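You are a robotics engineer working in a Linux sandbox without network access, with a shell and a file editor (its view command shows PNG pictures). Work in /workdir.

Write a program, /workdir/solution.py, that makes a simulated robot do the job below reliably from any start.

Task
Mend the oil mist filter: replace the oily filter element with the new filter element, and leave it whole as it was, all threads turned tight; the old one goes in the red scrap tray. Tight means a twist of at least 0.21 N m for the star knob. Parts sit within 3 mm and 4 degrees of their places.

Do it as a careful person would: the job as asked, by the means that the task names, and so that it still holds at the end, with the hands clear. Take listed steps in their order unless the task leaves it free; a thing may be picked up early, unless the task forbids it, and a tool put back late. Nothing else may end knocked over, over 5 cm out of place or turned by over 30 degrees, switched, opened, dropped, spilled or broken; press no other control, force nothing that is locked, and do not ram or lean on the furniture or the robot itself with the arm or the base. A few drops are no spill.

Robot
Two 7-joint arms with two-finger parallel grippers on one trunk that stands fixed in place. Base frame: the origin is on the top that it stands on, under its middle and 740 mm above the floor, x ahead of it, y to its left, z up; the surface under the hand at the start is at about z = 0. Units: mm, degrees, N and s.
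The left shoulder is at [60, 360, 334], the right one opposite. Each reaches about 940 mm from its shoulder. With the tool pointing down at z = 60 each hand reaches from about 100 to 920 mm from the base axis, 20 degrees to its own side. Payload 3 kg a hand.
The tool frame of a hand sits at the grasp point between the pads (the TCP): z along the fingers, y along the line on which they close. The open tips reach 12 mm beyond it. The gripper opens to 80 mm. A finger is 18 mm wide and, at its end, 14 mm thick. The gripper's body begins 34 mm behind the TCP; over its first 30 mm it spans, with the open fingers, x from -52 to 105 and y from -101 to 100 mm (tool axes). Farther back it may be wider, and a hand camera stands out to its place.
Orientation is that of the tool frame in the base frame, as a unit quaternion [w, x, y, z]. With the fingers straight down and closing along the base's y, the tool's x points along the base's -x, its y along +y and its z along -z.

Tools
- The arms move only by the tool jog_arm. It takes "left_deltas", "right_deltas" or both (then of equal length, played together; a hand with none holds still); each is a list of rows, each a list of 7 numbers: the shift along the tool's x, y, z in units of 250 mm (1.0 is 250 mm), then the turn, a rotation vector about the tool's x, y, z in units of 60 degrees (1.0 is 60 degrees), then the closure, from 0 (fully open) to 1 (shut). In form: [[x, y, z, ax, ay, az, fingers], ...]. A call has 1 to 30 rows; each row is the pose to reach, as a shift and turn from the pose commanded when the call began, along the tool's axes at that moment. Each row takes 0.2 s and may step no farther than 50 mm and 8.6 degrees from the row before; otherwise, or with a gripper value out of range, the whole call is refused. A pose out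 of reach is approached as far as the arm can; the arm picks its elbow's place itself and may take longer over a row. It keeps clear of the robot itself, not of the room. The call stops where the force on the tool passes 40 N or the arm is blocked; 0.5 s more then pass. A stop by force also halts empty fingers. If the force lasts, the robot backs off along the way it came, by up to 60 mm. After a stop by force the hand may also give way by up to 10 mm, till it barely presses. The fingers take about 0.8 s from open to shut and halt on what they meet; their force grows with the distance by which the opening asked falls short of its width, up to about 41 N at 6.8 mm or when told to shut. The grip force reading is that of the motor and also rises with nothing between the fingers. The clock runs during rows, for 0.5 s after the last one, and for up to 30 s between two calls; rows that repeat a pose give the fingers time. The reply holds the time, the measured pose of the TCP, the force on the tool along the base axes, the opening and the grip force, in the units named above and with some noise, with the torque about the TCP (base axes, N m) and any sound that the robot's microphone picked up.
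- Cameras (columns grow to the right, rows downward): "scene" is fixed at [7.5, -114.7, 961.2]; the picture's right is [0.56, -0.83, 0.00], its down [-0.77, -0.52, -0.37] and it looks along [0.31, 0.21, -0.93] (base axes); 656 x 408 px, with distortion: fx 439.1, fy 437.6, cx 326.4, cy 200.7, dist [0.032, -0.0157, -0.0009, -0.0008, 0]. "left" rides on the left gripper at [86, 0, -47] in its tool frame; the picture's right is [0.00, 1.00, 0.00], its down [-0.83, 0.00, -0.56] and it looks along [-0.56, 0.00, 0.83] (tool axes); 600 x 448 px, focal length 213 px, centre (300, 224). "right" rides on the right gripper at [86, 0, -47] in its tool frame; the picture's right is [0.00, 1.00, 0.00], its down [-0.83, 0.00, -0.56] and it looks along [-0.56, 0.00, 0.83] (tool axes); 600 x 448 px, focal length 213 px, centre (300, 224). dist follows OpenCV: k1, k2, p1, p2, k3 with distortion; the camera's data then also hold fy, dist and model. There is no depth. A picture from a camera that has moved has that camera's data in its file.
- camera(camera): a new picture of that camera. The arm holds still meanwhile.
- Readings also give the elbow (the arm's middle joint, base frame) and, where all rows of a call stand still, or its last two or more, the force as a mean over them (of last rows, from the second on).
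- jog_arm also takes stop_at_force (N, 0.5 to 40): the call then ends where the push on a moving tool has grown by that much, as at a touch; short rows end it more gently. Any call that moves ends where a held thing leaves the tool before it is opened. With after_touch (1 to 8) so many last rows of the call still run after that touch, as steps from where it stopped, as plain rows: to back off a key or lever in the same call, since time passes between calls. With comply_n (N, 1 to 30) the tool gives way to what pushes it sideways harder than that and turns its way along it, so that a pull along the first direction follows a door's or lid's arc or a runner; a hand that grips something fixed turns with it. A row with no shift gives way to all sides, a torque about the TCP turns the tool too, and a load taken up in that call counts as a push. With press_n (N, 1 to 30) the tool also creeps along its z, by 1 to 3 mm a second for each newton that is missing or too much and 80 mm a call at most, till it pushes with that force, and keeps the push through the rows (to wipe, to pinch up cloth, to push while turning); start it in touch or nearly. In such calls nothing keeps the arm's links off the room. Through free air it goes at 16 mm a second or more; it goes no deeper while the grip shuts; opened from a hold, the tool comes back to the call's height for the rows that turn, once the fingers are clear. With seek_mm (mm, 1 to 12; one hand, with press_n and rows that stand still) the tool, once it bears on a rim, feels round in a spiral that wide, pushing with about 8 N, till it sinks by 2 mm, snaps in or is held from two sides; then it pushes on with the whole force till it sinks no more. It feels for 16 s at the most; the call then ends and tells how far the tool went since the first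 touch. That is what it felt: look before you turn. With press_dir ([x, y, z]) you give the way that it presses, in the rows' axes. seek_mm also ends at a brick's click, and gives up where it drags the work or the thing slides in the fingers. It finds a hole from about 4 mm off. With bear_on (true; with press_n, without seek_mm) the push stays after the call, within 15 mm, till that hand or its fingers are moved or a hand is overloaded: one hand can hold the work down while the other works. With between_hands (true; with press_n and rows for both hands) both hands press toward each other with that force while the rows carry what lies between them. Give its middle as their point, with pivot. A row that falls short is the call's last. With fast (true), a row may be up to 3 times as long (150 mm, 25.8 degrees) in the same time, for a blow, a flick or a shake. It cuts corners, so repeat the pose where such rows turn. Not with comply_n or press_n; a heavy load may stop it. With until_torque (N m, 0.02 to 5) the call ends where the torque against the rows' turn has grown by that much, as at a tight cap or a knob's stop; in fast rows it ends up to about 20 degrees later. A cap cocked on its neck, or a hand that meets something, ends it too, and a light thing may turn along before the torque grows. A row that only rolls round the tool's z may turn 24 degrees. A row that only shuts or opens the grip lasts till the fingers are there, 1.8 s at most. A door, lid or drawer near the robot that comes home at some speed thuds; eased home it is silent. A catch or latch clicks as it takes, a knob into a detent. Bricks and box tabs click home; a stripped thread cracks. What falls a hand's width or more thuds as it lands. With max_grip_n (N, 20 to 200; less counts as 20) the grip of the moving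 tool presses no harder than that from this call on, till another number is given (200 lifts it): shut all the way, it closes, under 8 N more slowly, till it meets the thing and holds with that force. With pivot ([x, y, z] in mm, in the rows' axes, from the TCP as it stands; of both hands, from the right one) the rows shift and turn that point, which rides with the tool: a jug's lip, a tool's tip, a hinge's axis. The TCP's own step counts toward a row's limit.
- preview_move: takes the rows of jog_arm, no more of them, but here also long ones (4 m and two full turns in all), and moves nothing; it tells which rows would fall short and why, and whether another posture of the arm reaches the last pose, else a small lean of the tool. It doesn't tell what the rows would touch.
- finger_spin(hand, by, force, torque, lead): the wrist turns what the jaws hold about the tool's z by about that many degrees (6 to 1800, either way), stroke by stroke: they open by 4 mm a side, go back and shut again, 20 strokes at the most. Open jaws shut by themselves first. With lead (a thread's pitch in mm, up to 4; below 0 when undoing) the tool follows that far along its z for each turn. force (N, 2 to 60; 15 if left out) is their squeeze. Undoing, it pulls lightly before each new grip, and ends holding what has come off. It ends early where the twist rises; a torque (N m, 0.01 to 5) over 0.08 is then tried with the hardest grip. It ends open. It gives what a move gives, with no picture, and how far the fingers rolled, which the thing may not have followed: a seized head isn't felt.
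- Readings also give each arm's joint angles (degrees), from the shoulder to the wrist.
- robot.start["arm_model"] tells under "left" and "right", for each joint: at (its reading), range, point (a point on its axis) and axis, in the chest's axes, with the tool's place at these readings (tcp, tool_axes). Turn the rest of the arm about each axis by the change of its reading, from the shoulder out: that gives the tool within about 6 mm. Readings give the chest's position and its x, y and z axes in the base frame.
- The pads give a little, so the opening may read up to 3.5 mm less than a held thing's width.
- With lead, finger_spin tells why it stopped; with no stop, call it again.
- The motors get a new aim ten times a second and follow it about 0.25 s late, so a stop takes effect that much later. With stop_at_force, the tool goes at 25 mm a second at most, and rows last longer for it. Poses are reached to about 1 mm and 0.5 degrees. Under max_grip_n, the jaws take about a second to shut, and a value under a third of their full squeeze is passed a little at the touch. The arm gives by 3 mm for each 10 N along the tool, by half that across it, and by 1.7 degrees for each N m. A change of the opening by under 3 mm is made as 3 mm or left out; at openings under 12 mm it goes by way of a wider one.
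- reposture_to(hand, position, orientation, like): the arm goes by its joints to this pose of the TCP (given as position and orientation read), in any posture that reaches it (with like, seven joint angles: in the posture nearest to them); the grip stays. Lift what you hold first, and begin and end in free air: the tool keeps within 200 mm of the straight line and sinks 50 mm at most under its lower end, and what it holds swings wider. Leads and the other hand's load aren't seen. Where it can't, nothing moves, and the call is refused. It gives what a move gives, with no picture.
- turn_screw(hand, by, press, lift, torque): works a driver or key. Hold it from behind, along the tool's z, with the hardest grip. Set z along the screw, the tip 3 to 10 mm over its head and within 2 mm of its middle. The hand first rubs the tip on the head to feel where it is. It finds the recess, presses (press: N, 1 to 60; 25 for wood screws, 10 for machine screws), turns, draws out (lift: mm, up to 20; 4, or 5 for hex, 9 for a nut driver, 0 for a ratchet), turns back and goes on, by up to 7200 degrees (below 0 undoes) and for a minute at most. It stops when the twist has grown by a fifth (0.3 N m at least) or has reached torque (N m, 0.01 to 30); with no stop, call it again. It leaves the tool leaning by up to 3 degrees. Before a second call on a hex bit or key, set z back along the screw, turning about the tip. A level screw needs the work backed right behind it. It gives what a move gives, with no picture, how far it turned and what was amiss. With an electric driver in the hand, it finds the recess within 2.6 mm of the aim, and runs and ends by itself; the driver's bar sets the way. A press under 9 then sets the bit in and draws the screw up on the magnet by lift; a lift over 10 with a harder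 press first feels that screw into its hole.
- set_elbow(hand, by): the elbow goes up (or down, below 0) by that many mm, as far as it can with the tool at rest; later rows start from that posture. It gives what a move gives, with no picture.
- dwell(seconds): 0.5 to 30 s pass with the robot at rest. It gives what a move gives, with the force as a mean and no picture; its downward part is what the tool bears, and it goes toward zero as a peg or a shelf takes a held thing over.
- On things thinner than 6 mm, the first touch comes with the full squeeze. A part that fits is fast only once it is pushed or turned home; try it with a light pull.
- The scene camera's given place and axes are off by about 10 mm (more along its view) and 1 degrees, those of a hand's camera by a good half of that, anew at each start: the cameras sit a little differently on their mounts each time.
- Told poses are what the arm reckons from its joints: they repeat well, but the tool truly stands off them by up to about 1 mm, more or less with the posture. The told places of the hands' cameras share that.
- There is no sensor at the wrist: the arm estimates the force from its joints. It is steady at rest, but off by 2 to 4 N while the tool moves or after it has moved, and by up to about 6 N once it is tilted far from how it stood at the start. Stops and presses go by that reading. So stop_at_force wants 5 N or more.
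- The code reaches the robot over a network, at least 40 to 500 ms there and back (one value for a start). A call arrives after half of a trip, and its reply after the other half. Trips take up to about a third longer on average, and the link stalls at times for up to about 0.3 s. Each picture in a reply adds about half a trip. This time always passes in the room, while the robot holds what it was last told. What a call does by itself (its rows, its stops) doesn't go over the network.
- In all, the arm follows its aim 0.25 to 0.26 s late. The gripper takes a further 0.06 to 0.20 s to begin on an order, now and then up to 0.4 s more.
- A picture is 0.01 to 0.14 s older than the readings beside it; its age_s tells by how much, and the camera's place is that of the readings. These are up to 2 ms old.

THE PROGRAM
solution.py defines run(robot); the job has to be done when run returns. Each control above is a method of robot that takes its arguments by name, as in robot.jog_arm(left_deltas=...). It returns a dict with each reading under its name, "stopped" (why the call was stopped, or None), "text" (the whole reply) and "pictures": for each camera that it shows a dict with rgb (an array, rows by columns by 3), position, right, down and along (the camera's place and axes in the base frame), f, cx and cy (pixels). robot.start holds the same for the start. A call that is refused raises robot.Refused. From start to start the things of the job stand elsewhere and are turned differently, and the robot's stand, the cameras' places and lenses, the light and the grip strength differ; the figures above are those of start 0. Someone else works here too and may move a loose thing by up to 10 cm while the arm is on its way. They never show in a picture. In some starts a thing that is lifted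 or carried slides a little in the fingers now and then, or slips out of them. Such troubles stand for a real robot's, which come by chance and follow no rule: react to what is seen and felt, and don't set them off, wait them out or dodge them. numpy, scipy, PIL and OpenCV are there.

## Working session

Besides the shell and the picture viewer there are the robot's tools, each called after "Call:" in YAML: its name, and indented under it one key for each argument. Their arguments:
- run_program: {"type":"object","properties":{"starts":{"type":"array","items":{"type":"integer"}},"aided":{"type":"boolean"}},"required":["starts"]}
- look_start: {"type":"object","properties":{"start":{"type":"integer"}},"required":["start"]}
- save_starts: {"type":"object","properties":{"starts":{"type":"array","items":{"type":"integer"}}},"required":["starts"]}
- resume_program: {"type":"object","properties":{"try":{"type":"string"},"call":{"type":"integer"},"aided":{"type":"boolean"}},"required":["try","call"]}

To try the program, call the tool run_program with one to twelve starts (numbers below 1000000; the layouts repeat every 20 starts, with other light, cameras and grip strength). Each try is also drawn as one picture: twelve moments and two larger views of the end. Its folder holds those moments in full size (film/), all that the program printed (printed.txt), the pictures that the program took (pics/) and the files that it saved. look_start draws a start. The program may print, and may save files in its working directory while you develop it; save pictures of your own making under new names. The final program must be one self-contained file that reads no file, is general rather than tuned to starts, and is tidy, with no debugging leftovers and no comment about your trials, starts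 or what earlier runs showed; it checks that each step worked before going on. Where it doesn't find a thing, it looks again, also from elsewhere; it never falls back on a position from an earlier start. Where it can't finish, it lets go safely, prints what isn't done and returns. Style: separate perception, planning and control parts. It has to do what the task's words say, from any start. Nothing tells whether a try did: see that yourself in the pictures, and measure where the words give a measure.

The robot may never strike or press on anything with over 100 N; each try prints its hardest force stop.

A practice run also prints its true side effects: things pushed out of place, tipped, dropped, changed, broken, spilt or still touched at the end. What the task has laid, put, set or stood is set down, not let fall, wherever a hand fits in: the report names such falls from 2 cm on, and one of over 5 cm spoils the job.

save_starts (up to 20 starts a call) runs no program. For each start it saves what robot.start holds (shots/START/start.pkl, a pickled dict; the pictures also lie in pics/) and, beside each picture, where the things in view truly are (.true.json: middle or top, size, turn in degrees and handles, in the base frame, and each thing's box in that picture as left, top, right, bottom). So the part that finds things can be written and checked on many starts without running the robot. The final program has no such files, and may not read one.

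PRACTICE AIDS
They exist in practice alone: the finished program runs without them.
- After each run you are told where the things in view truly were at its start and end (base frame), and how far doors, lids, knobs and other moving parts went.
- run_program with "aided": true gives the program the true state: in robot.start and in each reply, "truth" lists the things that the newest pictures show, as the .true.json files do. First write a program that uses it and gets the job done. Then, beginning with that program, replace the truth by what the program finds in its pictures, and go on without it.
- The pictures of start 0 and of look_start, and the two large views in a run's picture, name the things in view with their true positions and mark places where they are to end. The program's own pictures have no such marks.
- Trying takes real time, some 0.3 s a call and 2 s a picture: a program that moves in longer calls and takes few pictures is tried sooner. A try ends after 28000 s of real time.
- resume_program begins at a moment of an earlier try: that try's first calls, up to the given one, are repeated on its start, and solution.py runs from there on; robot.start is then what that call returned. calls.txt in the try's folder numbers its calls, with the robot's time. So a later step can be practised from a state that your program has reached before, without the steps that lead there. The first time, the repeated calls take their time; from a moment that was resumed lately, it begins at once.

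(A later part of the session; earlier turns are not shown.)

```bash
MARGINS = (2, 8, 16, 26)    # clearances of the hand that plans are ranked by
PITCHES = np.arange(-45, 66, 5.0)


@dataclass
class Reach:
    """Where an arm works well: away from its shoulder, and within the range of its wrist."""
    shoulder: np.ndarray
    side: int

    def mid_yaw(self, places):
        return bearing(np.asarray(places)[..., :2] - self.shoulder) + 45 * self.side

    def covers(self, places):
        return distance(places, self.shoulder) > 316

    def allows(self, stances):
        wrists = stances[:, :3] - 200 * tool_pose(stances)[:, :3, 2]
        return self.covers(wrists) & (abs(stances[:, 3] - self.mid_yaw(stances)) < 123)

    def strain(self, stances):
        """A cost for a twisted wrist and for a hand that leans toward the shoulder."""
        inward = np.sin(np.radians(stances[:, 4])) * -np.cos(np.radians(stances[:, 3] - self.mid_yaw(stances) + 45 * self.side))
        return 0.02 * abs(stances[:, 3] - self.mid_yaw(stances)) + 30 * inward.clip(0)

    def arc(self, start, goal):
        """The stances from start to goal on a way that bends round the shoulder."""
        path = line(start, goal, 25)
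        radii = np.linspace(distance(start, self.shoulder), distance(goal, self.shoulder), len(path) + 1)[1:]
        path[:, :2] = self.shoulder + (path[:, :2] - self.shoulder) * (radii / distance(path, self.shoulder))[:, None]
        return path


def hand_points(*openings):
    """Points all over the outside of the hand, in the tool frame."""
    boxes = dict.fromkeys(ranges for opening in openings for ranges in hand_boxes(opening))
    points = []
    for ranges in boxes:
        spacing = 10 if ranges[2][0] >= -PALM else 18
        spans = [np.linspace(*ends, int(np.ceil(abs(ends[1] - ends[0]) / spacing)) + 1) for ends in ranges]
        grid = lattice(*spans)
        points.append(grid[np.isin(grid[:, 0], ranges[0]) | np.isin(grid[:, 1], ranges[1]) | (grid[:, 2] == ranges[2][1])])
    return np.vstack(points)


def at_cells(grid, places):
    cells = np.rint((places[..., :2] - TABLE[0, 0]) / CELL).astype(int)
    return grid[cells[..., 0].clip(0, grid.shape[0] - 1), cells[..., 1].clip(0, grid.shape[1] - 1)]


def footprint(corners):
    mask = np.zeros(TABLE.shape[:2], np.uint8)
    cells = np.rint(16 * (corners[:, 1::-1] - TABLE[0, 0, ::-1]) / CELL).astype(np.int32)
    return cv2.fillConvexPoly(mask, cv2.convexHull(cells), 1, shift=4) > 0


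class Room:
    """A height map of all that the hand must keep clear of while it handles a part."""

    def __init__(self, scene, part=None, tray_filled=False):
        heights = scene.surroundings.copy()
        if scene.tray.pose is not None:
            heights[footprint(moved(scene.tray.pose, scene.tray.corners))] = scene.tray.height
            load = scene.old.height if tray_filled else 0
            heights[footprint(moved(scene.tray.pose, scene.tray.corners * 0.88))] = TRAY_FLOOR + load
        for corners in solids_of(scene.besides(part, scene.tray)):
            heights = np.maximum(heights, footprint(corners) * corners[:, 2].max())
        self.free = ndimage.distance_transform_edt(heights == 0) * CELL
        self.grown = []
        for margin in MARGINS:
            cells = steps(margin, CELL)
            grown = cv2.dilate(heights, np.uint8(np.hypot(cells, cells[:, None]) <= margin + 1))
            self.grown.append(grown + np.where(grown > PLATE_TOP + 1, min(margin, 8), 1))

    def lowest(self, stances, points, level):
        """For each stance the least height at which points that ride with the tool keep a margin."""
        offsets = np.float32(points) @ np.float32(tool_pose(stances)[:, :3, :3]).transpose(0, 2, 1)
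        return (at_cells(self.grown[level], stances[:, None, :2] + offsets[..., :2]) - offsets[..., 2]).max(1)

    def clearance(self, stances, points):
        """The widest margin that each stance keeps on its way straight down; 0 if it keeps none."""
        margins, left = np.zeros(len(stances)), np.arange(len(stances))
        for level, margin in enumerate(MARGINS):
            if len(left):
                batches = np.array_split(left, len(left) // 1000 + 1)
                left = left[np.concatenate([self.lowest(stances[b], points, level) <= stances[b, 2] for b in batches])]
                margins[left] = margin
        return margins


def ranked(stances, scores):
    """Indices of the usable stances, best first, without the near doubles of better ones."""
    order = np.argsort(-scores)[:np.isfinite(scores).sum()]
    _, first = np.unique(np.rint(stances[order] / (60, 60, 1000, 15, 15)), axis=0, return_index=True)
    return order[np.sort(first)][:30]


def route(reach, room, hub, start, goal, points):
    """The stances of a safe way: straight up, by way of the hub unless the goal is near, straight down."""
    corners = [start, goal]
    if distance(start, goal) > 30 or abs(goal[3] - start[3]) > 20:
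        corners[1:1] = [np.array([*hub, 0, yaw, 0]) for yaw in (start[3], goal[3])]
    corners = np.array(corners) * (1, 1, 0, 1, 1)
    level = np.vstack([corners[:1], *(reach.arc(one, other) for one, other in zip(corners, corners[1:]))])
    level[:, 2] = max(room.lowest(level, points, 2).max() + 10, HOVER, goal[2])
    path = np.vstack([line(start, level[0], 25), level, line(level[-1], goal, 25)])
    return path[abs(np.diff(path, axis=0, prepend=[start])).max(1) > 0.5]


@dataclass
class Grasp:
    stance: np.ndarray
    in_hand: np.ndarray   # the part's pose in the tool frame
    width: float          # None where the part will shift as the fingers close
    opening: float
    plain: bool           # upright and from straight above, as it must be held to go on the rod


def plain_grasp(part, yaw):
    stance = np.array([*part.at(part.grip[0]), yaw, 0])
    return Grasp(stance, frame((0, 0, part.grip[0]), turned(0, 180)), part.grip[1], part.opening, True)


def best_pitch(part, in_hand):
    """The pitch at which a held part is set down most upright, and the tilt that it has then."""
    pitches = np.arange(PITCHES[0], PITCHES[-1] + 1)
    up = turned(0, pitches + 180)[:, 2]
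    hand = np.vstack([lattice(*ranges) for ranges in hand_boxes(part.opening)])
    clear = (hand @ up.T).min(0) > (moved(in_hand, part.corners) @ up.T).min(0) + 3
    upward = up @ in_hand[:3, 2]
    tilts = np.degrees(np.arccos(np.clip(abs(upward) if part.reversible else upward, -1, 1)))
    best = np.argmin(tilts + 0.2 * abs(pitches) + 1000 * ~clear)
    return pitches[best], tilts[best]


def plan_grasps(reach, room, part):
    """Grasps of a loose part, best first: plain ones, else those that help most to stand it up."""
    mid_yaw = reach.mid_yaw(part.middle)
    yaws = wrapped(bearing(part.pose[:3, 2]) + np.arange(0, 360, 15), mid_yaw)
    grasps = [plain_grasp(part, yaw) for yaw in yaws] if part.tilt < UPRIGHT else []
    costs = [0.0] * len(grasps)
    for yaw in yaws:
        across = turned(yaw)[:, 1]
        square = abs(across @ part.pose[:3, 2]) < 0.17
        width = np.ptp(part.corners @ (across @ part.pose[:3, :3]))
        if width > FULL_OPENING - 8:
            continue
        for waist, pitch, rise in product(part.waists if square else [part.height / 2], PITCHES, (0, 4, 8, 11)):
            stance = np.array([*part.at(waist) + (0, 0, rise), yaw, pitch])
            in_hand = inverse(tool_pose(stance)) @ part.pose
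            x, _, z = moved(in_hand, (0, 0, waist))
            if abs(x) > 7 or z > 10 or moved(in_hand, part.corners)[:, 2].min() < 3 - PALM:
                continue
            grasps.append(Grasp(stance, in_hand, width if square else None, min(width + 20, FULL_OPENING), False))
            costs.append(30 + rise + 0.15 * abs(pitch) + (0.6 * best_pitch(part, in_hand)[1] if square else 90))
    stances, openings = np.array([grasp.stance for grasp in grasps]), np.array([grasp.opening for grasp in grasps])
    margins = np.zeros(len(grasps))
    for opening in np.unique(openings.round()):
        chosen = openings.round() == opening
        margins[chosen] = room.clearance(stances[chosen], hand_points(opening, opening - 20))
    scores = margins + 12 * (margins > 2) - costs - reach.strain(stances)
    return [grasps[i] for i in ranked(stances, np.where(reach.allows(stances) & (margins > 0), scores, -np.inf))]


def plan_set_downs(reach, room, part, in_hand, places, merits):
    """Stances that set a held part down with its middle over one of the places, best first."""
    pitch, tilt = best_pitch(part, in_hand)
    twists = np.arange(-120, 121, 15)
    places, merits = np.repeat(places, len(twists), 0), np.repeat(merits, len(twists))
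    yaws = reach.mid_yaw(places) + np.resize(twists, len(places))
    axes = turned(yaws, pitch + 180)
    stances = np.c_[places - axes @ moved(in_hand, (0, 0, part.height / 2)), yaws, np.full(len(yaws), pitch)]
    stances[:, 2] = places[:, 2] - (moved(in_hand, part.corners) @ axes[0, 2]).min()
    usable = reach.allows(stances) & reach.covers(places)
    margins = np.zeros(len(stances))
    margins[usable] = room.clearance(stances[usable], hand_points(part.opening))
    radial = abs(np.einsum("ni,ni->n", axes @ in_hand[:3, 2], turned(reach.mid_yaw(places) - 45 * reach.side)[:, :, 0]))
    scores = margins + merits - reach.strain(stances) - 15 * radial * (tilt > 30)
    return list(stances[ranked(stances, np.where(margins > 2, scores, -np.inf))])


def free_places(scene, room, part, reaches):
    """Places on the table where a part can wait, with merits for room, nearness and easy reach."""
    places = at_height(scene.axis + lattice(steps(260, 20), steps(260, 20)), 0)
    spare = at_cells(room.free, places) - part.radius
    shoulders = np.array([distance(places, reach.shoulder) for reach in reaches])
    merits = 0.5 * spare.clip(0, 55) - 0.04 * distance(places, scene.axis) + 4 * (shoulders.min(0) > 330)
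    usable = (spare > 25) & (shoulders.min(0) > 250) & (places[:, 0] > 110)
    return places[usable], merits[usable]


def tray_places(scene):
    offsets = lattice(steps(24, 12), steps(14, 14), [TRAY_FLOOR])
    return moved(scene.tray.pose, offsets), -0.3 * distance(offsets, (0, 0))


def plan_lookouts(reach, room, hub, place, height, twist):
    """Stances to look down from, over a place or else as near to it as there is room."""
    places = np.linspace(place[:2], hub, 6)
    stances = np.c_[at_height(places, height), reach.mid_yaw(places) + twist, np.zeros(len(places))]
    usable = reach.allows(stances) & (room.clearance(stances, hand_points(FULL_OPENING)) >= 16)
    return list(stances[usable])
E
cat > src/e_hand.py <<'E'


# ----------------------------------------------------------------------------------- control

class Mishap(Exception):
    """A step went otherwise than expected; it can be tried again after a new look."""


class Failure(Exception):
    """The job cannot go on."""


class Hand:
    """One arm with its gripper and camera, moved to absolute stances."""

    def __init__(self, robot, name):
        self.robot, self.name, self.reading = robot, name, robot.start
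        shoulder = np.add(robot.start["arm_model"][name]["point"][0], robot.start["chest position"])[:2]
        self.reach = Reach(shoulder, 1 if name == "right" else -1)
        self.camera = Camera(robot.start["pictures"][name], self.pose)
        self.stance, self.aim = stance_of(self.pose, 0), self.pose
        self.closure = 1 - min(self.opening / FULL_OPENING, 1)
        self.held_width = None
        self.filter_pose = None

    @property
    def position(self):
        return np.array(self.reading[self.name + "_position"], float)

    @property
    def pose(self):
        w, x, y, z = self.reading[self.name + "_orientation"]
        return frame(self.position, Rotation.from_quat([x, y, z, w]).as_matrix())

    @property
    def opening(self):
        return self.reading[self.name + "_width"]

    @property
    def twist(self):
        return self.reading[self.name + "_moment"][2]

    def look(self):
        return View(self.camera, self.robot.camera(camera=self.name)["pictures"][self.name], self.opening)

    def _rows(self, stances):
        """Stances as shifts and turns from the present aim, with the turns counted on past a half turn."""
        poses = inverse(self.aim) @ tool_pose(stances)
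        turns = Rotation.from_matrix(poses[:, :3, :3]).as_rotvec(degrees=True)
        for before, turn in zip(turns, turns[1:]):
            if np.linalg.norm(turn - before) > 180:
                turn *= 1 - 360 / np.linalg.norm(turn)
        return {self.name + "_deltas": np.c_[poses[:, :3, 3] / 250, turns / 60, np.full(len(poses), self.closure)].tolist()}

    def _note(self, reading, goal):
        """Takes in the reply to a move toward a stance; tells whether the move ran to its end."""
        self.reading = reading
        whole = not reading["stopped"] and "out of reach" not in reading["text"]
        if whole:
            self.stance, self.aim = goal, tool_pose(goal)
        else:
            self.stance, self.aim = stance_of(self.pose, (self.stance[3] + goal[3]) / 2), self.pose
        if self.held_width and self.opening < 0.6 * self.held_width:
            self.held_width = None
            raise Mishap("it slipped out of the fingers")
        return whole

    def can_follow(self, path):
        picked = np.unique(np.linspace(0, len(path) - 1, 25).round().astype(int))
        return "short" not in self.robot.preview_move(**self._rows(path[picked]))["text"]

    def follow(self, path, **options):
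        """Moves through stances, one a row, and rests at the last; tells whether that was reached."""
        path = np.vstack([path, path[-1:]])
        while len(path):
            too_far = np.append(abs(path[:, 3:] - self.stance[3:]).sum(1) > 170, True)
            count = min(np.argmax(too_far), 30)
            if not self._note(self.robot.jog_arm(**self._rows(path[:count]), **options), path[count - 1]):
                return False
            path = path[count:]
        return True

    def glide(self, goal, step=25, **options):
        return self.follow(line(self.stance, goal, step), **options)

    def to_height(self, height, step=25, **options):
        return self.glide([*self.stance[:2], height, *self.stance[3:]], step, **options)

    def feel_down(self, height):
        """Sinks slowly to a height or till it touches; tells whether it touched."""
        return not self.to_height(height, 3, stop_at_force=7)

    def centre(self, place):
        """Takes out what the joints fall short of a place by."""
        for _ in range(3):
            miss = place - self.position[:2]
            if np.linalg.norm(miss) < 0.3:
                break
            self.glide(self.stance + (*miss, 0, 0, 0))

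    def turn(self, angle, step=20, **options):
        """Turns the upright tool along the knob's thread, undoing it above 0; tells whether it got there."""
        goal = self.stance + (0, 0, angle / 360 * THREAD_PITCH * bool(self.closure == 1), angle, 0)
        return self._note(self.robot.jog_arm(**self._rows(line(self.stance, goal, 25, step)), **options), goal)

    def fingers(self, opening, **options):
        self.closure = 1 - opening / FULL_OPENING
        self._note(self.robot.jog_arm(**self._rows(np.array([self.stance] * 2)), **options), self.stance)

    def pause(self, seconds):
        self.reading = self.robot.dwell(seconds=seconds)

    def straighten(self):
        """Brings the elbow back over the arm's own plane and the aim back to the stance."""
        joints = np.array(self.reading[self.name + "_joint angles"])
        heading = self.reach.side * bearing(self.stance[:2] - self.reach.shoulder)
        joints[[0, 2, 4, 6]] = heading, 0, 0, heading - self.reach.side * self.stance[3]
        x, y, z, w = Rotation.from_matrix(tool_pose(self.stance)[:3, :3]).as_quat().tolist()
        with suppress(self.robot.Refused):
            self._note(self.robot.reposture_to(hand=self.name, position=self.stance[:3].tolist(),
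                                               orientation=[w, x, y, z], like=joints.tolist()), self.stance)
E
sed -i 's/^from dataclasses import dataclass/from contextlib import suppress\nfrom dataclasses import dataclass/' src/a_geometry.py
cat > src/f_job.py <<'E'


HIGH = 420.0          # height of the grasp point over all that stands on the table
STROKE = 240.0        # turn of the knob at one grip
TIGHTENING = 0.4      # twist that the knob is turned to
TIGHT = 0.3           # the least twist that is taken for tight
ATTEMPTS = 10


class Job:
    """The steps of the job; one hand works while the other is parked."""

    def __init__(self, robot):
        self.hands = [Hand(robot, name) for name in ("left", "right")]
        self.hand, self.scene = self.hands[0], Scene()
        self.held = self.grasp = None
        scene = self.scene
        self.to_do = [
            ("find the things of the job", self.prepare),
            *((f"take off the {part.name}", partial(self.persist, self.lay_aside, part))
              for part in (scene.knob, scene.dome, scene.disc)),
            ("put the oily element in the scrap tray", partial(self.persist, self.scrap, scene.old)),
            *((f"fit the {part.name}", partial(self.persist, self.mount, part))
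              for part in (scene.new, scene.disc, scene.dome)),
            ("screw the star knob tight", partial(self.persist, self.screw_on, scene.knob))]

    def work(self):
        while self.to_do:
            self.to_do[0][1]()
            self.to_do.pop(0)

    def persist(self, step, part):
        """Repeats a step till it reports success; after a mishap the part is first looked for."""
        lost = False
        for _ in range(ATTEMPTS):
            try:
                if lost:
                    self.recover(part)
                    lost = False
                if step(part):
                    return
            except Mishap as mishap:
                print(f"The {part.name}: {mishap}.")
                lost = True
        raise Failure(f"too many attempts with the {part.name}")

    # Getting about

    def route_to(self, goal):
        hand, points = self.hand, hand_points(FULL_OPENING)
        if self.held:
            points = np.vstack([points, moved(self.grasp.in_hand, self.held.corners)])
        room = Room(self.scene, self.held)
        return route(hand.reach, room, self.scene.axis, hand.stance, np.array(goal, float), points)

    def go(self, goal):
        path = self.route_to(goal)
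        if len(path) and not self.hand.follow(path):
            raise Mishap("the hand was stopped on its way")

    def go_over(self, stance):
        """Goes to the height of travel over a stance."""
        path = self.route_to(stance)
        self.go([*stance[:2], path[:, 2].max(initial=HOVER) if distance(self.hand.stance, stance) > 30 else HOVER, *stance[3:]])

    def reachable(self, stance):
        path = self.route_to(stance)
        return not len(path) or self.hand.can_follow(path)

    def sweep(self, hand, goal):
        """Moves a hand high above everything."""
        top = np.array([*hand.stance[:2], HIGH, *hand.stance[3:]])
        hand.glide(top)
        hand.follow(hand.reach.arc(hand.stance, np.array([*goal[:2], HIGH, *goal[3:]])))
        hand.glide(goal)

    def park(self, hand):
        self.sweep(hand, [*hand.reach.shoulder + (285, -165 * hand.reach.side), HIGH, 0, 0])
        hand.straighten()

    def use(self, hand):
        if hand is not self.hand:
            self.go([*self.scene.axis, 300, self.hand.reach.mid_yaw(self.scene.axis) - 45 * self.hand.reach.side, 0])
            self.park(self.hand)
            self.hand = hand
            self.sweep(hand, [*self.scene.axis, 300, hand.reach.mid_yaw(self.scene.axis) - 45 * hand.reach.side, 0])
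            hand.straighten()
            if hand.filter_pose is not None:
                self.scene.base.pose = hand.filter_pose

    def choose(self, plan, stance_of=lambda option: option):
        """The best of a plan's options that is in reach; an empty hand may leave it to the other one."""
        for hand in sorted(self.hands, key=lambda hand: hand is not self.hand)[:1 if self.held else 2]:
            options = plan(hand.reach) if hand.filter_pose is not None else []
            if options:
                self.use(hand)
            for option in options:
                if self.reachable(stance_of(option)):
                    return option
        return None

    # Looking

    def survey(self, ahead=330, yaw=0, pitch=25):
        views = []
        for across in (-180, 0, 180):
            self.sweep(self.hand, [ahead, across * self.hand.reach.side, HIGH, yaw, pitch])
            views.append(self.hand.look())
        return views

    def survey_from_beyond(self):
        return self.survey(560, 150 * self.hand.reach.side, 0)

    def look_around(self, place, height):
        views = []
        for twist in (-110, 0, 110):
            stances = plan_lookouts(self.hand.reach, Room(self.scene), self.scene.axis, place, height, twist)
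            stance = next(filter(self.reachable, stances), None)
            if stance is not None:
                self.go(stance)
                views.append(self.hand.look())
        return views

    def seek(self, thing, finder, lookouts):
        """Gives a thing the pose that a finder sees best, trying one lookout after the other."""
        fits = []
        for lookout in lookouts:
            fits.append(finder(lookout()))
            if fits[-1].support > FOUND:
                break
        fit = max(fits, key=lambda fit: fit.support)
        if fit.support < PRESENT + 0.05:
            raise Failure(f"the {thing.name} is nowhere to be seen")
        thing.pose = fit.pose

    def gauge_filter(self):
        """Calibrates the working hand's camera on the filter, and with it that hand's idea of the rod."""
        hand, base = self.hand, self.scene.base
        middle = hand.reach.mid_yaw(base.foot)
        for _ in range(2):
            views = []
            for height, twists in ((250, (-90, 90)), (130, (120, 40, -40, -120))):
                for twist in twists:
                    if not hand.glide([*self.scene.axis, height, middle + twist, 0]):
                        raise Failure("the hand was stopped over the filter")
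                    views.append(hand.look())
                fit = calibrate(views, base.pose)
                base.pose = fit.pose
            hand.to_height(HOVER + 40)
            if fit.support > 0.62:
                hand.filter_pose = fit.pose
                return
        raise Failure("the filter's place cannot be measured")

    def prepare(self):
        scene, (first, second) = self.scene, self.hands
        self.park(second)
        views = self.survey()
        lookouts = [lambda: views, self.survey_from_beyond, partial(self.survey, 450)]
        self.seek(scene.base, find_filter, lookouts)
        self.sweep(first, [*scene.axis, 300, first.reach.mid_yaw(scene.axis), 0])
        first.straighten()
        self.gauge_filter()
        for part in (scene.knob, scene.dome, scene.disc, scene.old):
            part.pose = scene.seat_of(part)
        views += self.survey_from_beyond()
        self.sweep(first, [*scene.axis, 300, first.reach.mid_yaw(scene.axis), 0])
        lookouts[1] = partial(self.look_around, scene.axis, 300)
        self.seek(scene.tray, lambda views: find_tray(views, scene), lookouts)
        self.seek(scene.new, lambda views: find_standing(views, scene, scene.new), lookouts)
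        scene.surroundings = carve_surroundings(views, scene)
        self.use(second)
        self.gauge_filter()

    def recover(self, part):
        """Gets the hand empty and clear, and finds out where a part is now."""
        scene, hand = self.scene, self.hand
        if hand.held_width:
            hand.to_height(hand.stance[2] + 10, 5)
            self.set_aside(part)
            return
        self.held = None
        last = hand.position
        hand.fingers(FULL_OPENING)
        hand.to_height(max(hand.stance[2], HOVER + 30), 12)
        hand.pause(2)
        part.pose = None
        self.seek(part, lambda views: find_anyhow(views, scene, part),
                  [partial(self.look_around, last, 210), partial(self.look_around, scene.axis, 300), self.survey])
        if distance(part.middle, last) > 60 or hand.stance[2] > 250:
            floor = moved(part.pose, part.corners)[:, 2].min()
            fit = find_anyhow(self.look_around(part.middle, 200), scene, part, [(*part.middle[:2], floor)])
            if fit.support > FOUND:
                part.pose = fit.pose

    def confirm(self, thing, views, within=np.inf):
        """Checks that a resting thing is about where it is believed to be, and gives its measured pose."""
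        fit = track(views, self.scene, thing)
        if fit.support < PRESENT or distance(fit.pose[:3, 3], thing.foot) > within:
            raise Mishap("it is not where it was expected")
        return fit.pose

    def confirm_on_rod(self, part):
        fit = track_on_rod([self.hand.look()], self.scene, part)
        if fit.support < PRESENT:
            raise Mishap("it is not on the rod")
        part.pose = fit.pose

    # Handling

    def close_on(self, part, width):
        self.hand.fingers(0, max_grip_n=part.squeeze)
        if self.hand.opening < 8 or (width and abs(self.hand.opening - width) > 4.5):
            raise Mishap("the fingers did not close on it as they should")

    def hold(self, part, grasp):
        self.held, self.grasp, self.hand.held_width = part, grasp, self.hand.opening

    def lift(self, height):
        if not self.hand.to_height(height, 10):
            self.release()
            raise Mishap("it did not come up freely")

    def release(self):
        """Lets go, with the part's pose taken from the hand's."""
        self.held.pose = self.hand.pose @ self.grasp.in_hand
        self.held, self.hand.held_width = None, None
        self.hand.fingers(self.grasp.opening)

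    def reach_down(self, grasp):
        if self.hand.feel_down(grasp.stance[2]) and self.hand.position[2] > grasp.stance[2] + 3:
            raise Mishap("the hand met something on its way down")

    def take_off(self, part):
        """Takes a part off the rod."""
        hand, scene = self.hand, self.scene
        yaw = hand.reach.mid_yaw(scene.axis) - (STROKE / 2 if part is scene.knob else 0)
        self.go([*scene.axis, HOVER, yaw, 0])
        hand.straighten()
        self.confirm_on_rod(part)
        if scene.seated(part):
            part.pose = scene.seat_of(part)
        grasp = plain_grasp(part, yaw)
        hand.fingers(grasp.opening)
        hand.glide(grasp.stance + (0, 0, 25, 0, 0), 12)
        self.reach_down(grasp)
        self.close_on(part, grasp.width)
        if part is scene.knob:
            self.unscrew(part)
        self.hold(part, grasp)
        self.lift(ROD_TOP + 20 + part.grip[0])

    def pick_up(self, part):
        """Takes a part that is loose, after a look from above and another from close by."""
        room = Room(self.scene, part)
        grasp = self.choose(lambda reach: plan_grasps(reach, room, part), lambda grasp: grasp.stance)
        if grasp is None:
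            raise Failure(f"there is no way to take hold of the {part.name}")
        hand = self.hand
        self.go_over(grasp.stance)
        hand.fingers(FULL_OPENING)
        believed, part.pose = part.foot, self.confirm(part, [hand.look()])
        if distance(part.foot, believed) > 5:
            return self.pick_up(part)
        grasp.stance[:2] += (part.foot - believed)[:2]
        hand.fingers(grasp.opening)
        hand.glide([*grasp.stance[:2], *hand.stance[2:]])
        hand.to_height(grasp.stance[2] + 45, 15)
        self.confirm(part, [hand.look()], within=5)
        hand.centre(grasp.stance[:2])
        self.reach_down(grasp)
        self.close_on(part, grasp.width)
        self.hold(part, grasp)
        self.lift(hand.stance[2] + 40)

    def take(self, part):
        if self.held is not part:
            self.take_off(part) if self.scene.on_rod(part) else self.pick_up(part)

    def put_down(self, stance):
        """Lowers the held part from over a stance till it stands, lets go, and checks that it stayed."""
        hand, part = self.hand, self.held
        hand.to_height(stance[2] + 25, 15)
        hand.feel_down(stance[2] - 12)
        self.release()
        floor = TRAY_FLOOR if self.scene.in_tray(part) else 0
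        fallen = (part.tilt > UPRIGHT + 5) and not (part.reversible and part.tilt > 175 - UPRIGHT)
        part.pose = part.resting((*part.middle[:2], floor))
        hand.to_height(hand.stance[2] + 40, 10)
        self.go([*part.middle[:2], HOVER, hand.stance[3], 0])
        if fallen or not self.grasp.plain:
            self.recover(part)
        else:
            part.pose = self.confirm(part, [hand.look()])

    def set_aside(self, part):
        room = Room(self.scene, part, tray_filled=True)
        places = free_places(self.scene, room, part, [hand.reach for hand in self.hands])
        stance = self.choose(lambda reach: plan_set_downs(reach, room, part, self.grasp.in_hand, *places))
        if stance is None:
            raise Failure(f"there is no free place for the {part.name}")
        self.go_over(stance)
        self.put_down(stance)

    def insert(self, part, yaw, depth):
        """Lowers the held part onto the rod, feeling round its axis; tells whether its foot got down to depth."""
        hand, scene = self.hand, self.scene
        self.go([*scene.axis, max(ROD_TOP + 25 + part.grip[0], HOVER), yaw, 0])
        fit = track_in_hand(hand.look(), part, self.grasp.in_hand)
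        hang = (inverse(hand.pose) @ fit.pose)[2, 3]
        if fit.support < PRESENT:
            return False
        if abs(hang - part.grip[0]) < 2:
            hang = part.grip[0]
        self.grasp.in_hand[2, 3] = hang
        hand.to_height(ROD_TOP + 6 + hang, 10)
        for offset in [(0, 0), *cylinder(1.4, 0, 0)[::8, :2]]:
            hand.glide([*scene.axis + offset, *hand.stance[2:]])
            hand.centre(scene.axis + offset)
            hand.feel_down(part.seat + hang - 5)
            if hand.position[2] - hang < depth:
                return True
            hand.to_height(hand.stance[2] + 7, 3)
        self.lift(ROD_TOP + 20 + hang)
        return False

    # The knob's thread

    def comes_off(self):
        """Pulls lightly on the gripped knob; it stays lifted if it follows."""
        hand = self.hand
        start = hand.position[2]
        hand.to_height(hand.stance[2] + 3, 1.5)
        if hand.position[2] - start > 2.2:
            return True
        hand.to_height(hand.stance[2] - 3)
        return False

    def regrip(self, knob, angle):
        self.hand.fingers(knob.opening)
        self.hand.turn(angle)
        self.close_on(knob, knob.grip[1])

    def unscrew(self, knob):
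        for _ in range(16):
            self.hand.turn(STROKE)
            if self.comes_off():
                return
            self.regrip(knob, self.hand.reach.mid_yaw(self.scene.axis) - STROKE / 2 - self.hand.stance[3])
        raise Failure("the star knob does not come off")

    def screw_down(self, knob):
        """Turns the knob that sits at the start of the thread till it bears; tells how far."""
        hand, turned_by = self.hand, 0
        start = hand.stance[3]
        for stroke in range(16):
            free = hand.turn(-STROKE, 12, until_torque=TIGHT)
            turned_by += start - hand.stance[3]
            if stroke == 2 and self.comes_off():
                hand.feel_down(hand.stance[2] - 6)
                raise Mishap("its thread did not take")
            self.regrip(knob, start - hand.stance[3])
            if not free and self.tighten():
                return turned_by
        raise Mishap("it does not get tight")

    def tighten(self):
        """Turns the gripped knob slowly; tells whether it has borne the twist that counts as tight."""
        hand = self.hand
        if hand.turn(-60, 2, until_torque=TIGHTENING):
            return False
        hand.pause(1)
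        borne = hand.twist
        hand.fingers(self.scene.knob.opening)
        hand.pause(1)
        print("twist", borne, hand.twist)
        return abs(borne - hand.twist) > TIGHT

    # The steps; each tells whether it is done

    def lay_aside(self, part):
        if not self.scene.on_table(part):
            self.take(part)
            self.set_aside(part)
        return self.scene.on_table(part)

    def scrap(self, part):
        scene = self.scene
        if scene.in_tray(part):
            return True

        def plan(in_hand):
            return self.choose(lambda reach: plan_set_downs(reach, Room(scene, part), part, in_hand, *tray_places(scene)))

        if plan(plain_grasp(part, 0).in_hand) is None:
            raise Failure("the scrap tray is out of reach")
        self.take(part)
        for _ in range(3):
            stance = plan(self.grasp.in_hand)
            if stance is None:
                break
            self.go_over(stance)
            if self.tray_stays() and self.hand.to_height(stance[2] + 45, 15) and self.tray_stays():
                self.put_down(stance)
                return scene.in_tray(part)
            self.seek(scene.tray, lambda views: find_tray(views, scene), [partial(self.look_around, scene.tray.foot, 260)])
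        self.set_aside(part)
        return False

    def tray_stays(self):
        scene, part = self.scene, self.held
        part.pose = self.hand.pose @ self.grasp.in_hand
        fit = track([self.hand.look()], scene, scene.tray)
        return fit.support > PRESENT and distance(fit.pose[:3, 3], scene.tray.foot) < 10

    def take_plainly(self, part):
        """Takes a part that stands on the table; one that does not is first set down there."""
        standing = self.scene.on_table(part)
        self.take(part)
        return standing and self.grasp.plain

    def mount(self, part):
        scene = self.scene
        if scene.seated(part):
            return True
        if self.take_plainly(part) and self.insert(part, self.hand.reach.mid_yaw(scene.axis), part.seat + 3):
            self.release()
            self.hand.to_height(HOVER, 10)
            self.confirm_on_rod(part)
            return scene.seated(part)
        self.set_aside(part)
        return False

    def screw_on(self, knob):
        scene = self.scene
        if self.take_plainly(knob) and self.insert(knob, self.hand.reach.mid_yaw(scene.axis) + STROKE / 2, THREAD_START + 1.7):
            self.held, self.hand.held_width = None, None
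            print("turned", self.screw_down(knob))
            self.hand.to_height(HOVER, 10)
            self.confirm_on_rod(knob)
            return scene.seated(knob)
        self.set_aside(knob)
        return False

    def withdraw(self):
        """Leaves the hand empty and clear; what it holds is set down first."""
        hand = self.hand
        if hand.held_width:
            with suppress(Mishap, Failure):
                self.set_aside(self.held)
        with suppress(Mishap):
            if hand.held_width:
                hand.feel_down(15)
        hand.held_width = None
        hand.fingers(FULL_OPENING)
        hand.to_height(max(hand.stance[2], 300), 15)


def run(robot):
    job = Job(robot)
    try:
        job.work()
    except (Failure, Mishap, robot.Refused) as reason:
        print(f"Stopped: {reason}. Not done: {'; '.join(step for step, _ in job.to_do)}.")
    job.withdraw()
E
sed -i 's/^from functools import cached_property/from functools import cached_property, partial/' src/a_geometry.py
cat > dev.py <<'E'


# ---- DEV ONLY
import pickle, os, time, traceback, sys
np.set_printoptions(precision=1, suppress=True, linewidth=200)
NAMES={'star knob':'star knob','dome':'filter dome','pressure disc':'pressure disc','oily element':'oily filter element','new element':'new filter element','scrap tray':'red scrap tray'}
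LOG=open('log.txt','w');DEV=dict(n=0,truth={},job=None)
def log(*a): print(round(DEV['job'].hand.reading['time_s']) if DEV['job'] else 0,*a,file=LOG,flush=True)
def _look(self):
    r=dict(self.robot.camera(camera=self.name));DEV['n']+=1
    for t in r.get('truth',[]):
        if 'centre' in t: DEV['truth'][t['name']]=t
    r['arm']=self.reading;r['hand']=self.name;r['mount']=self.camera.mount;r['told']=self.camera.told
    st=[f.name for f in traceback.extract_stack()[:-1] if f.name not in('<lambda>',)][-1]
    sc=DEV['job'].scene;r['poses']={t.name:t.pose for t in sc.besides()}
    pickle.dump(r,open(f"my_{DEV['n']:03d}_{st}.pkl",'wb'))
    return View(self.camera,r['pictures'][self.name],self.opening)
Hand.look=_look
def wrapfit(name,get):
    f=globals()[name]
    def g(*a,**k):
        t0=time.time();fit=f(*a,**k);th=get(a);s=''
        if fit.pose is not None:
            mid=moved(fit.pose,(0,0,th.height/2));t=DEV['truth'].get(NAMES.get(th.name))
            s=f'{mid} tilt {np.degrees(np.arccos(np.clip(fit.pose[2,2],-1,1))):.0f}'+(f" err {mid-t['centre']} tt {t['tilt']}" if t else '')
        log(f"#{DEV['n']}",name,th.name,f'sup {fit.support:.2f} ev {fit.evidence:.0f}',s,f'{time.time()-t0:.1f}s');return fit
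    globals()[name]=g
for n_ in ('find_standing','find_anyhow','track','track_on_rod'): wrapfit(n_,lambda a:a[2])
wrapfit('track_in_hand',lambda a:a[1]);wrapfit('find_tray',lambda a:a[1].tray);wrapfit('find_filter',lambda a:whole_filter());wrapfit('calibrate',lambda a:whole_filter())
def wrapm(cls,name,post):
    f=getattr(cls,name)
    def g(self,*a,**k):
        r=f(self,*a,**k);post(self,a,k,r);return r
    setattr(cls,name,g)
wrapm(Hand,'feel_down',lambda s,a,k,r:log('feel',round(a[0],1),r,s.position,s.reading[s.name+'_ft_force']))
wrapm(Hand,'_note',lambda s,a,k,r:r or log('  stop',s.name,s.reading['stopped'],s.position,'goal',a[1],s.reading[s.name+'_moment'],s.reading['text'].split('\n')[-1][:120] if not s.reading['stopped'] else ''))
wrapm(Job,'choose',lambda s,a,k,r:log('choose',s.hand.name,*( (r.stance,r.width,r.plain) if isinstance(r,Grasp) else (r,))))
wrapm(Job,'close_on',lambda s,a,k,r:log('closed',a[0].name,s.hand.opening,s.hand.position,s.hand.reading[s.hand.name+'_finger_force']))
wrapm(Hand,'can_follow',lambda s,a,k,r:r or log('  cannot',a[0][-1]))
wrapm(Job,'prepare',lambda s,a,k,r:np.save('surr.npy',s.scene.surroundings))
_init=Job.__init__
def _i(s,r): _init(s,r);DEV['job']=s
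Job.__init__=_i
_run=run
def run(robot):
    t0=time.process_time()
    try: _run(robot)
    except Exception: print(traceback.format_exc()[-900:])
    print('cpu',round(time.process_time()-t0))
E
cat > build.sh <<'E'
#!/bin/bash
# ./build.sh [extra dev files]
cat src/[a-f]_*.py "$@" > solution.py && python -c "import ast;ast.parse(open('solution.py').read())" && wc -l solution.py
E
chmod +x build.sh; ./build.sh dev.py; python -m pyflakes solution.py 2>&1 | head
```

```text
1433 solution.py
python3.13: No module named pyflakes
```

Call:
run_program:
  starts: [0]
  aided: true

```text
start 0: the program ran to its end; ended at 1066 s after 558 calls; force stops 9, the hardest at 54 N; side effects: none; picture: runs/022_start0/film.png
truly, at the start (base frame, mm): new filter element middle [329.0, 192.0, 28.0], turned 135.0 degrees; filter dome middle [260.0, 0.0, 72.0], turned -90.0 degrees; star knob middle [260.0, 0.0, 122.0], turned -90.0 degrees; oily filter element middle [260.0, 0.0, 62.0], turned -90.0 degrees; tray top [291.0, -182.0, 4.0], turned -116.0 degrees; filter leaflet middle [529.0, -18.0, 133.0], turned -100.0 degrees; red scrap tray middle [291.0, -182.0, 14.0], turned -116.0 degrees
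truly, at the end (base frame, mm): new filter element middle [261.0, 0.0, 62.0], turned 106.0 degrees; pressure disc middle [260.0, 1.0, 95.0], turned -88.0 degrees; filter dome middle [260.0, 1.0, 72.0], turned -92.0 degrees; star knob middle [260.0, 0.0, 122.0], turned -150.0 degrees; oily filter element middle [316.0, -167.0, 32.0], turned -174.0 degrees; tray top [291.0, -182.0, 4.0], turned -116.0 degrees; filter leaflet middle [529.0, -18.0, 133.0], turned -100.0 degrees; red scrap tray middle [291.0, -182.0, 14.0], turned -116.0 degrees
twist 0.06 0.13
twist -0.14 -0.01
twist -0.1 0.08
twist 0.2 0.14
The star knob: it does not get tight.
twist 0.03 0.03
twist 0.2 -0.11
turned 2426.352141071482
cpu 19
```

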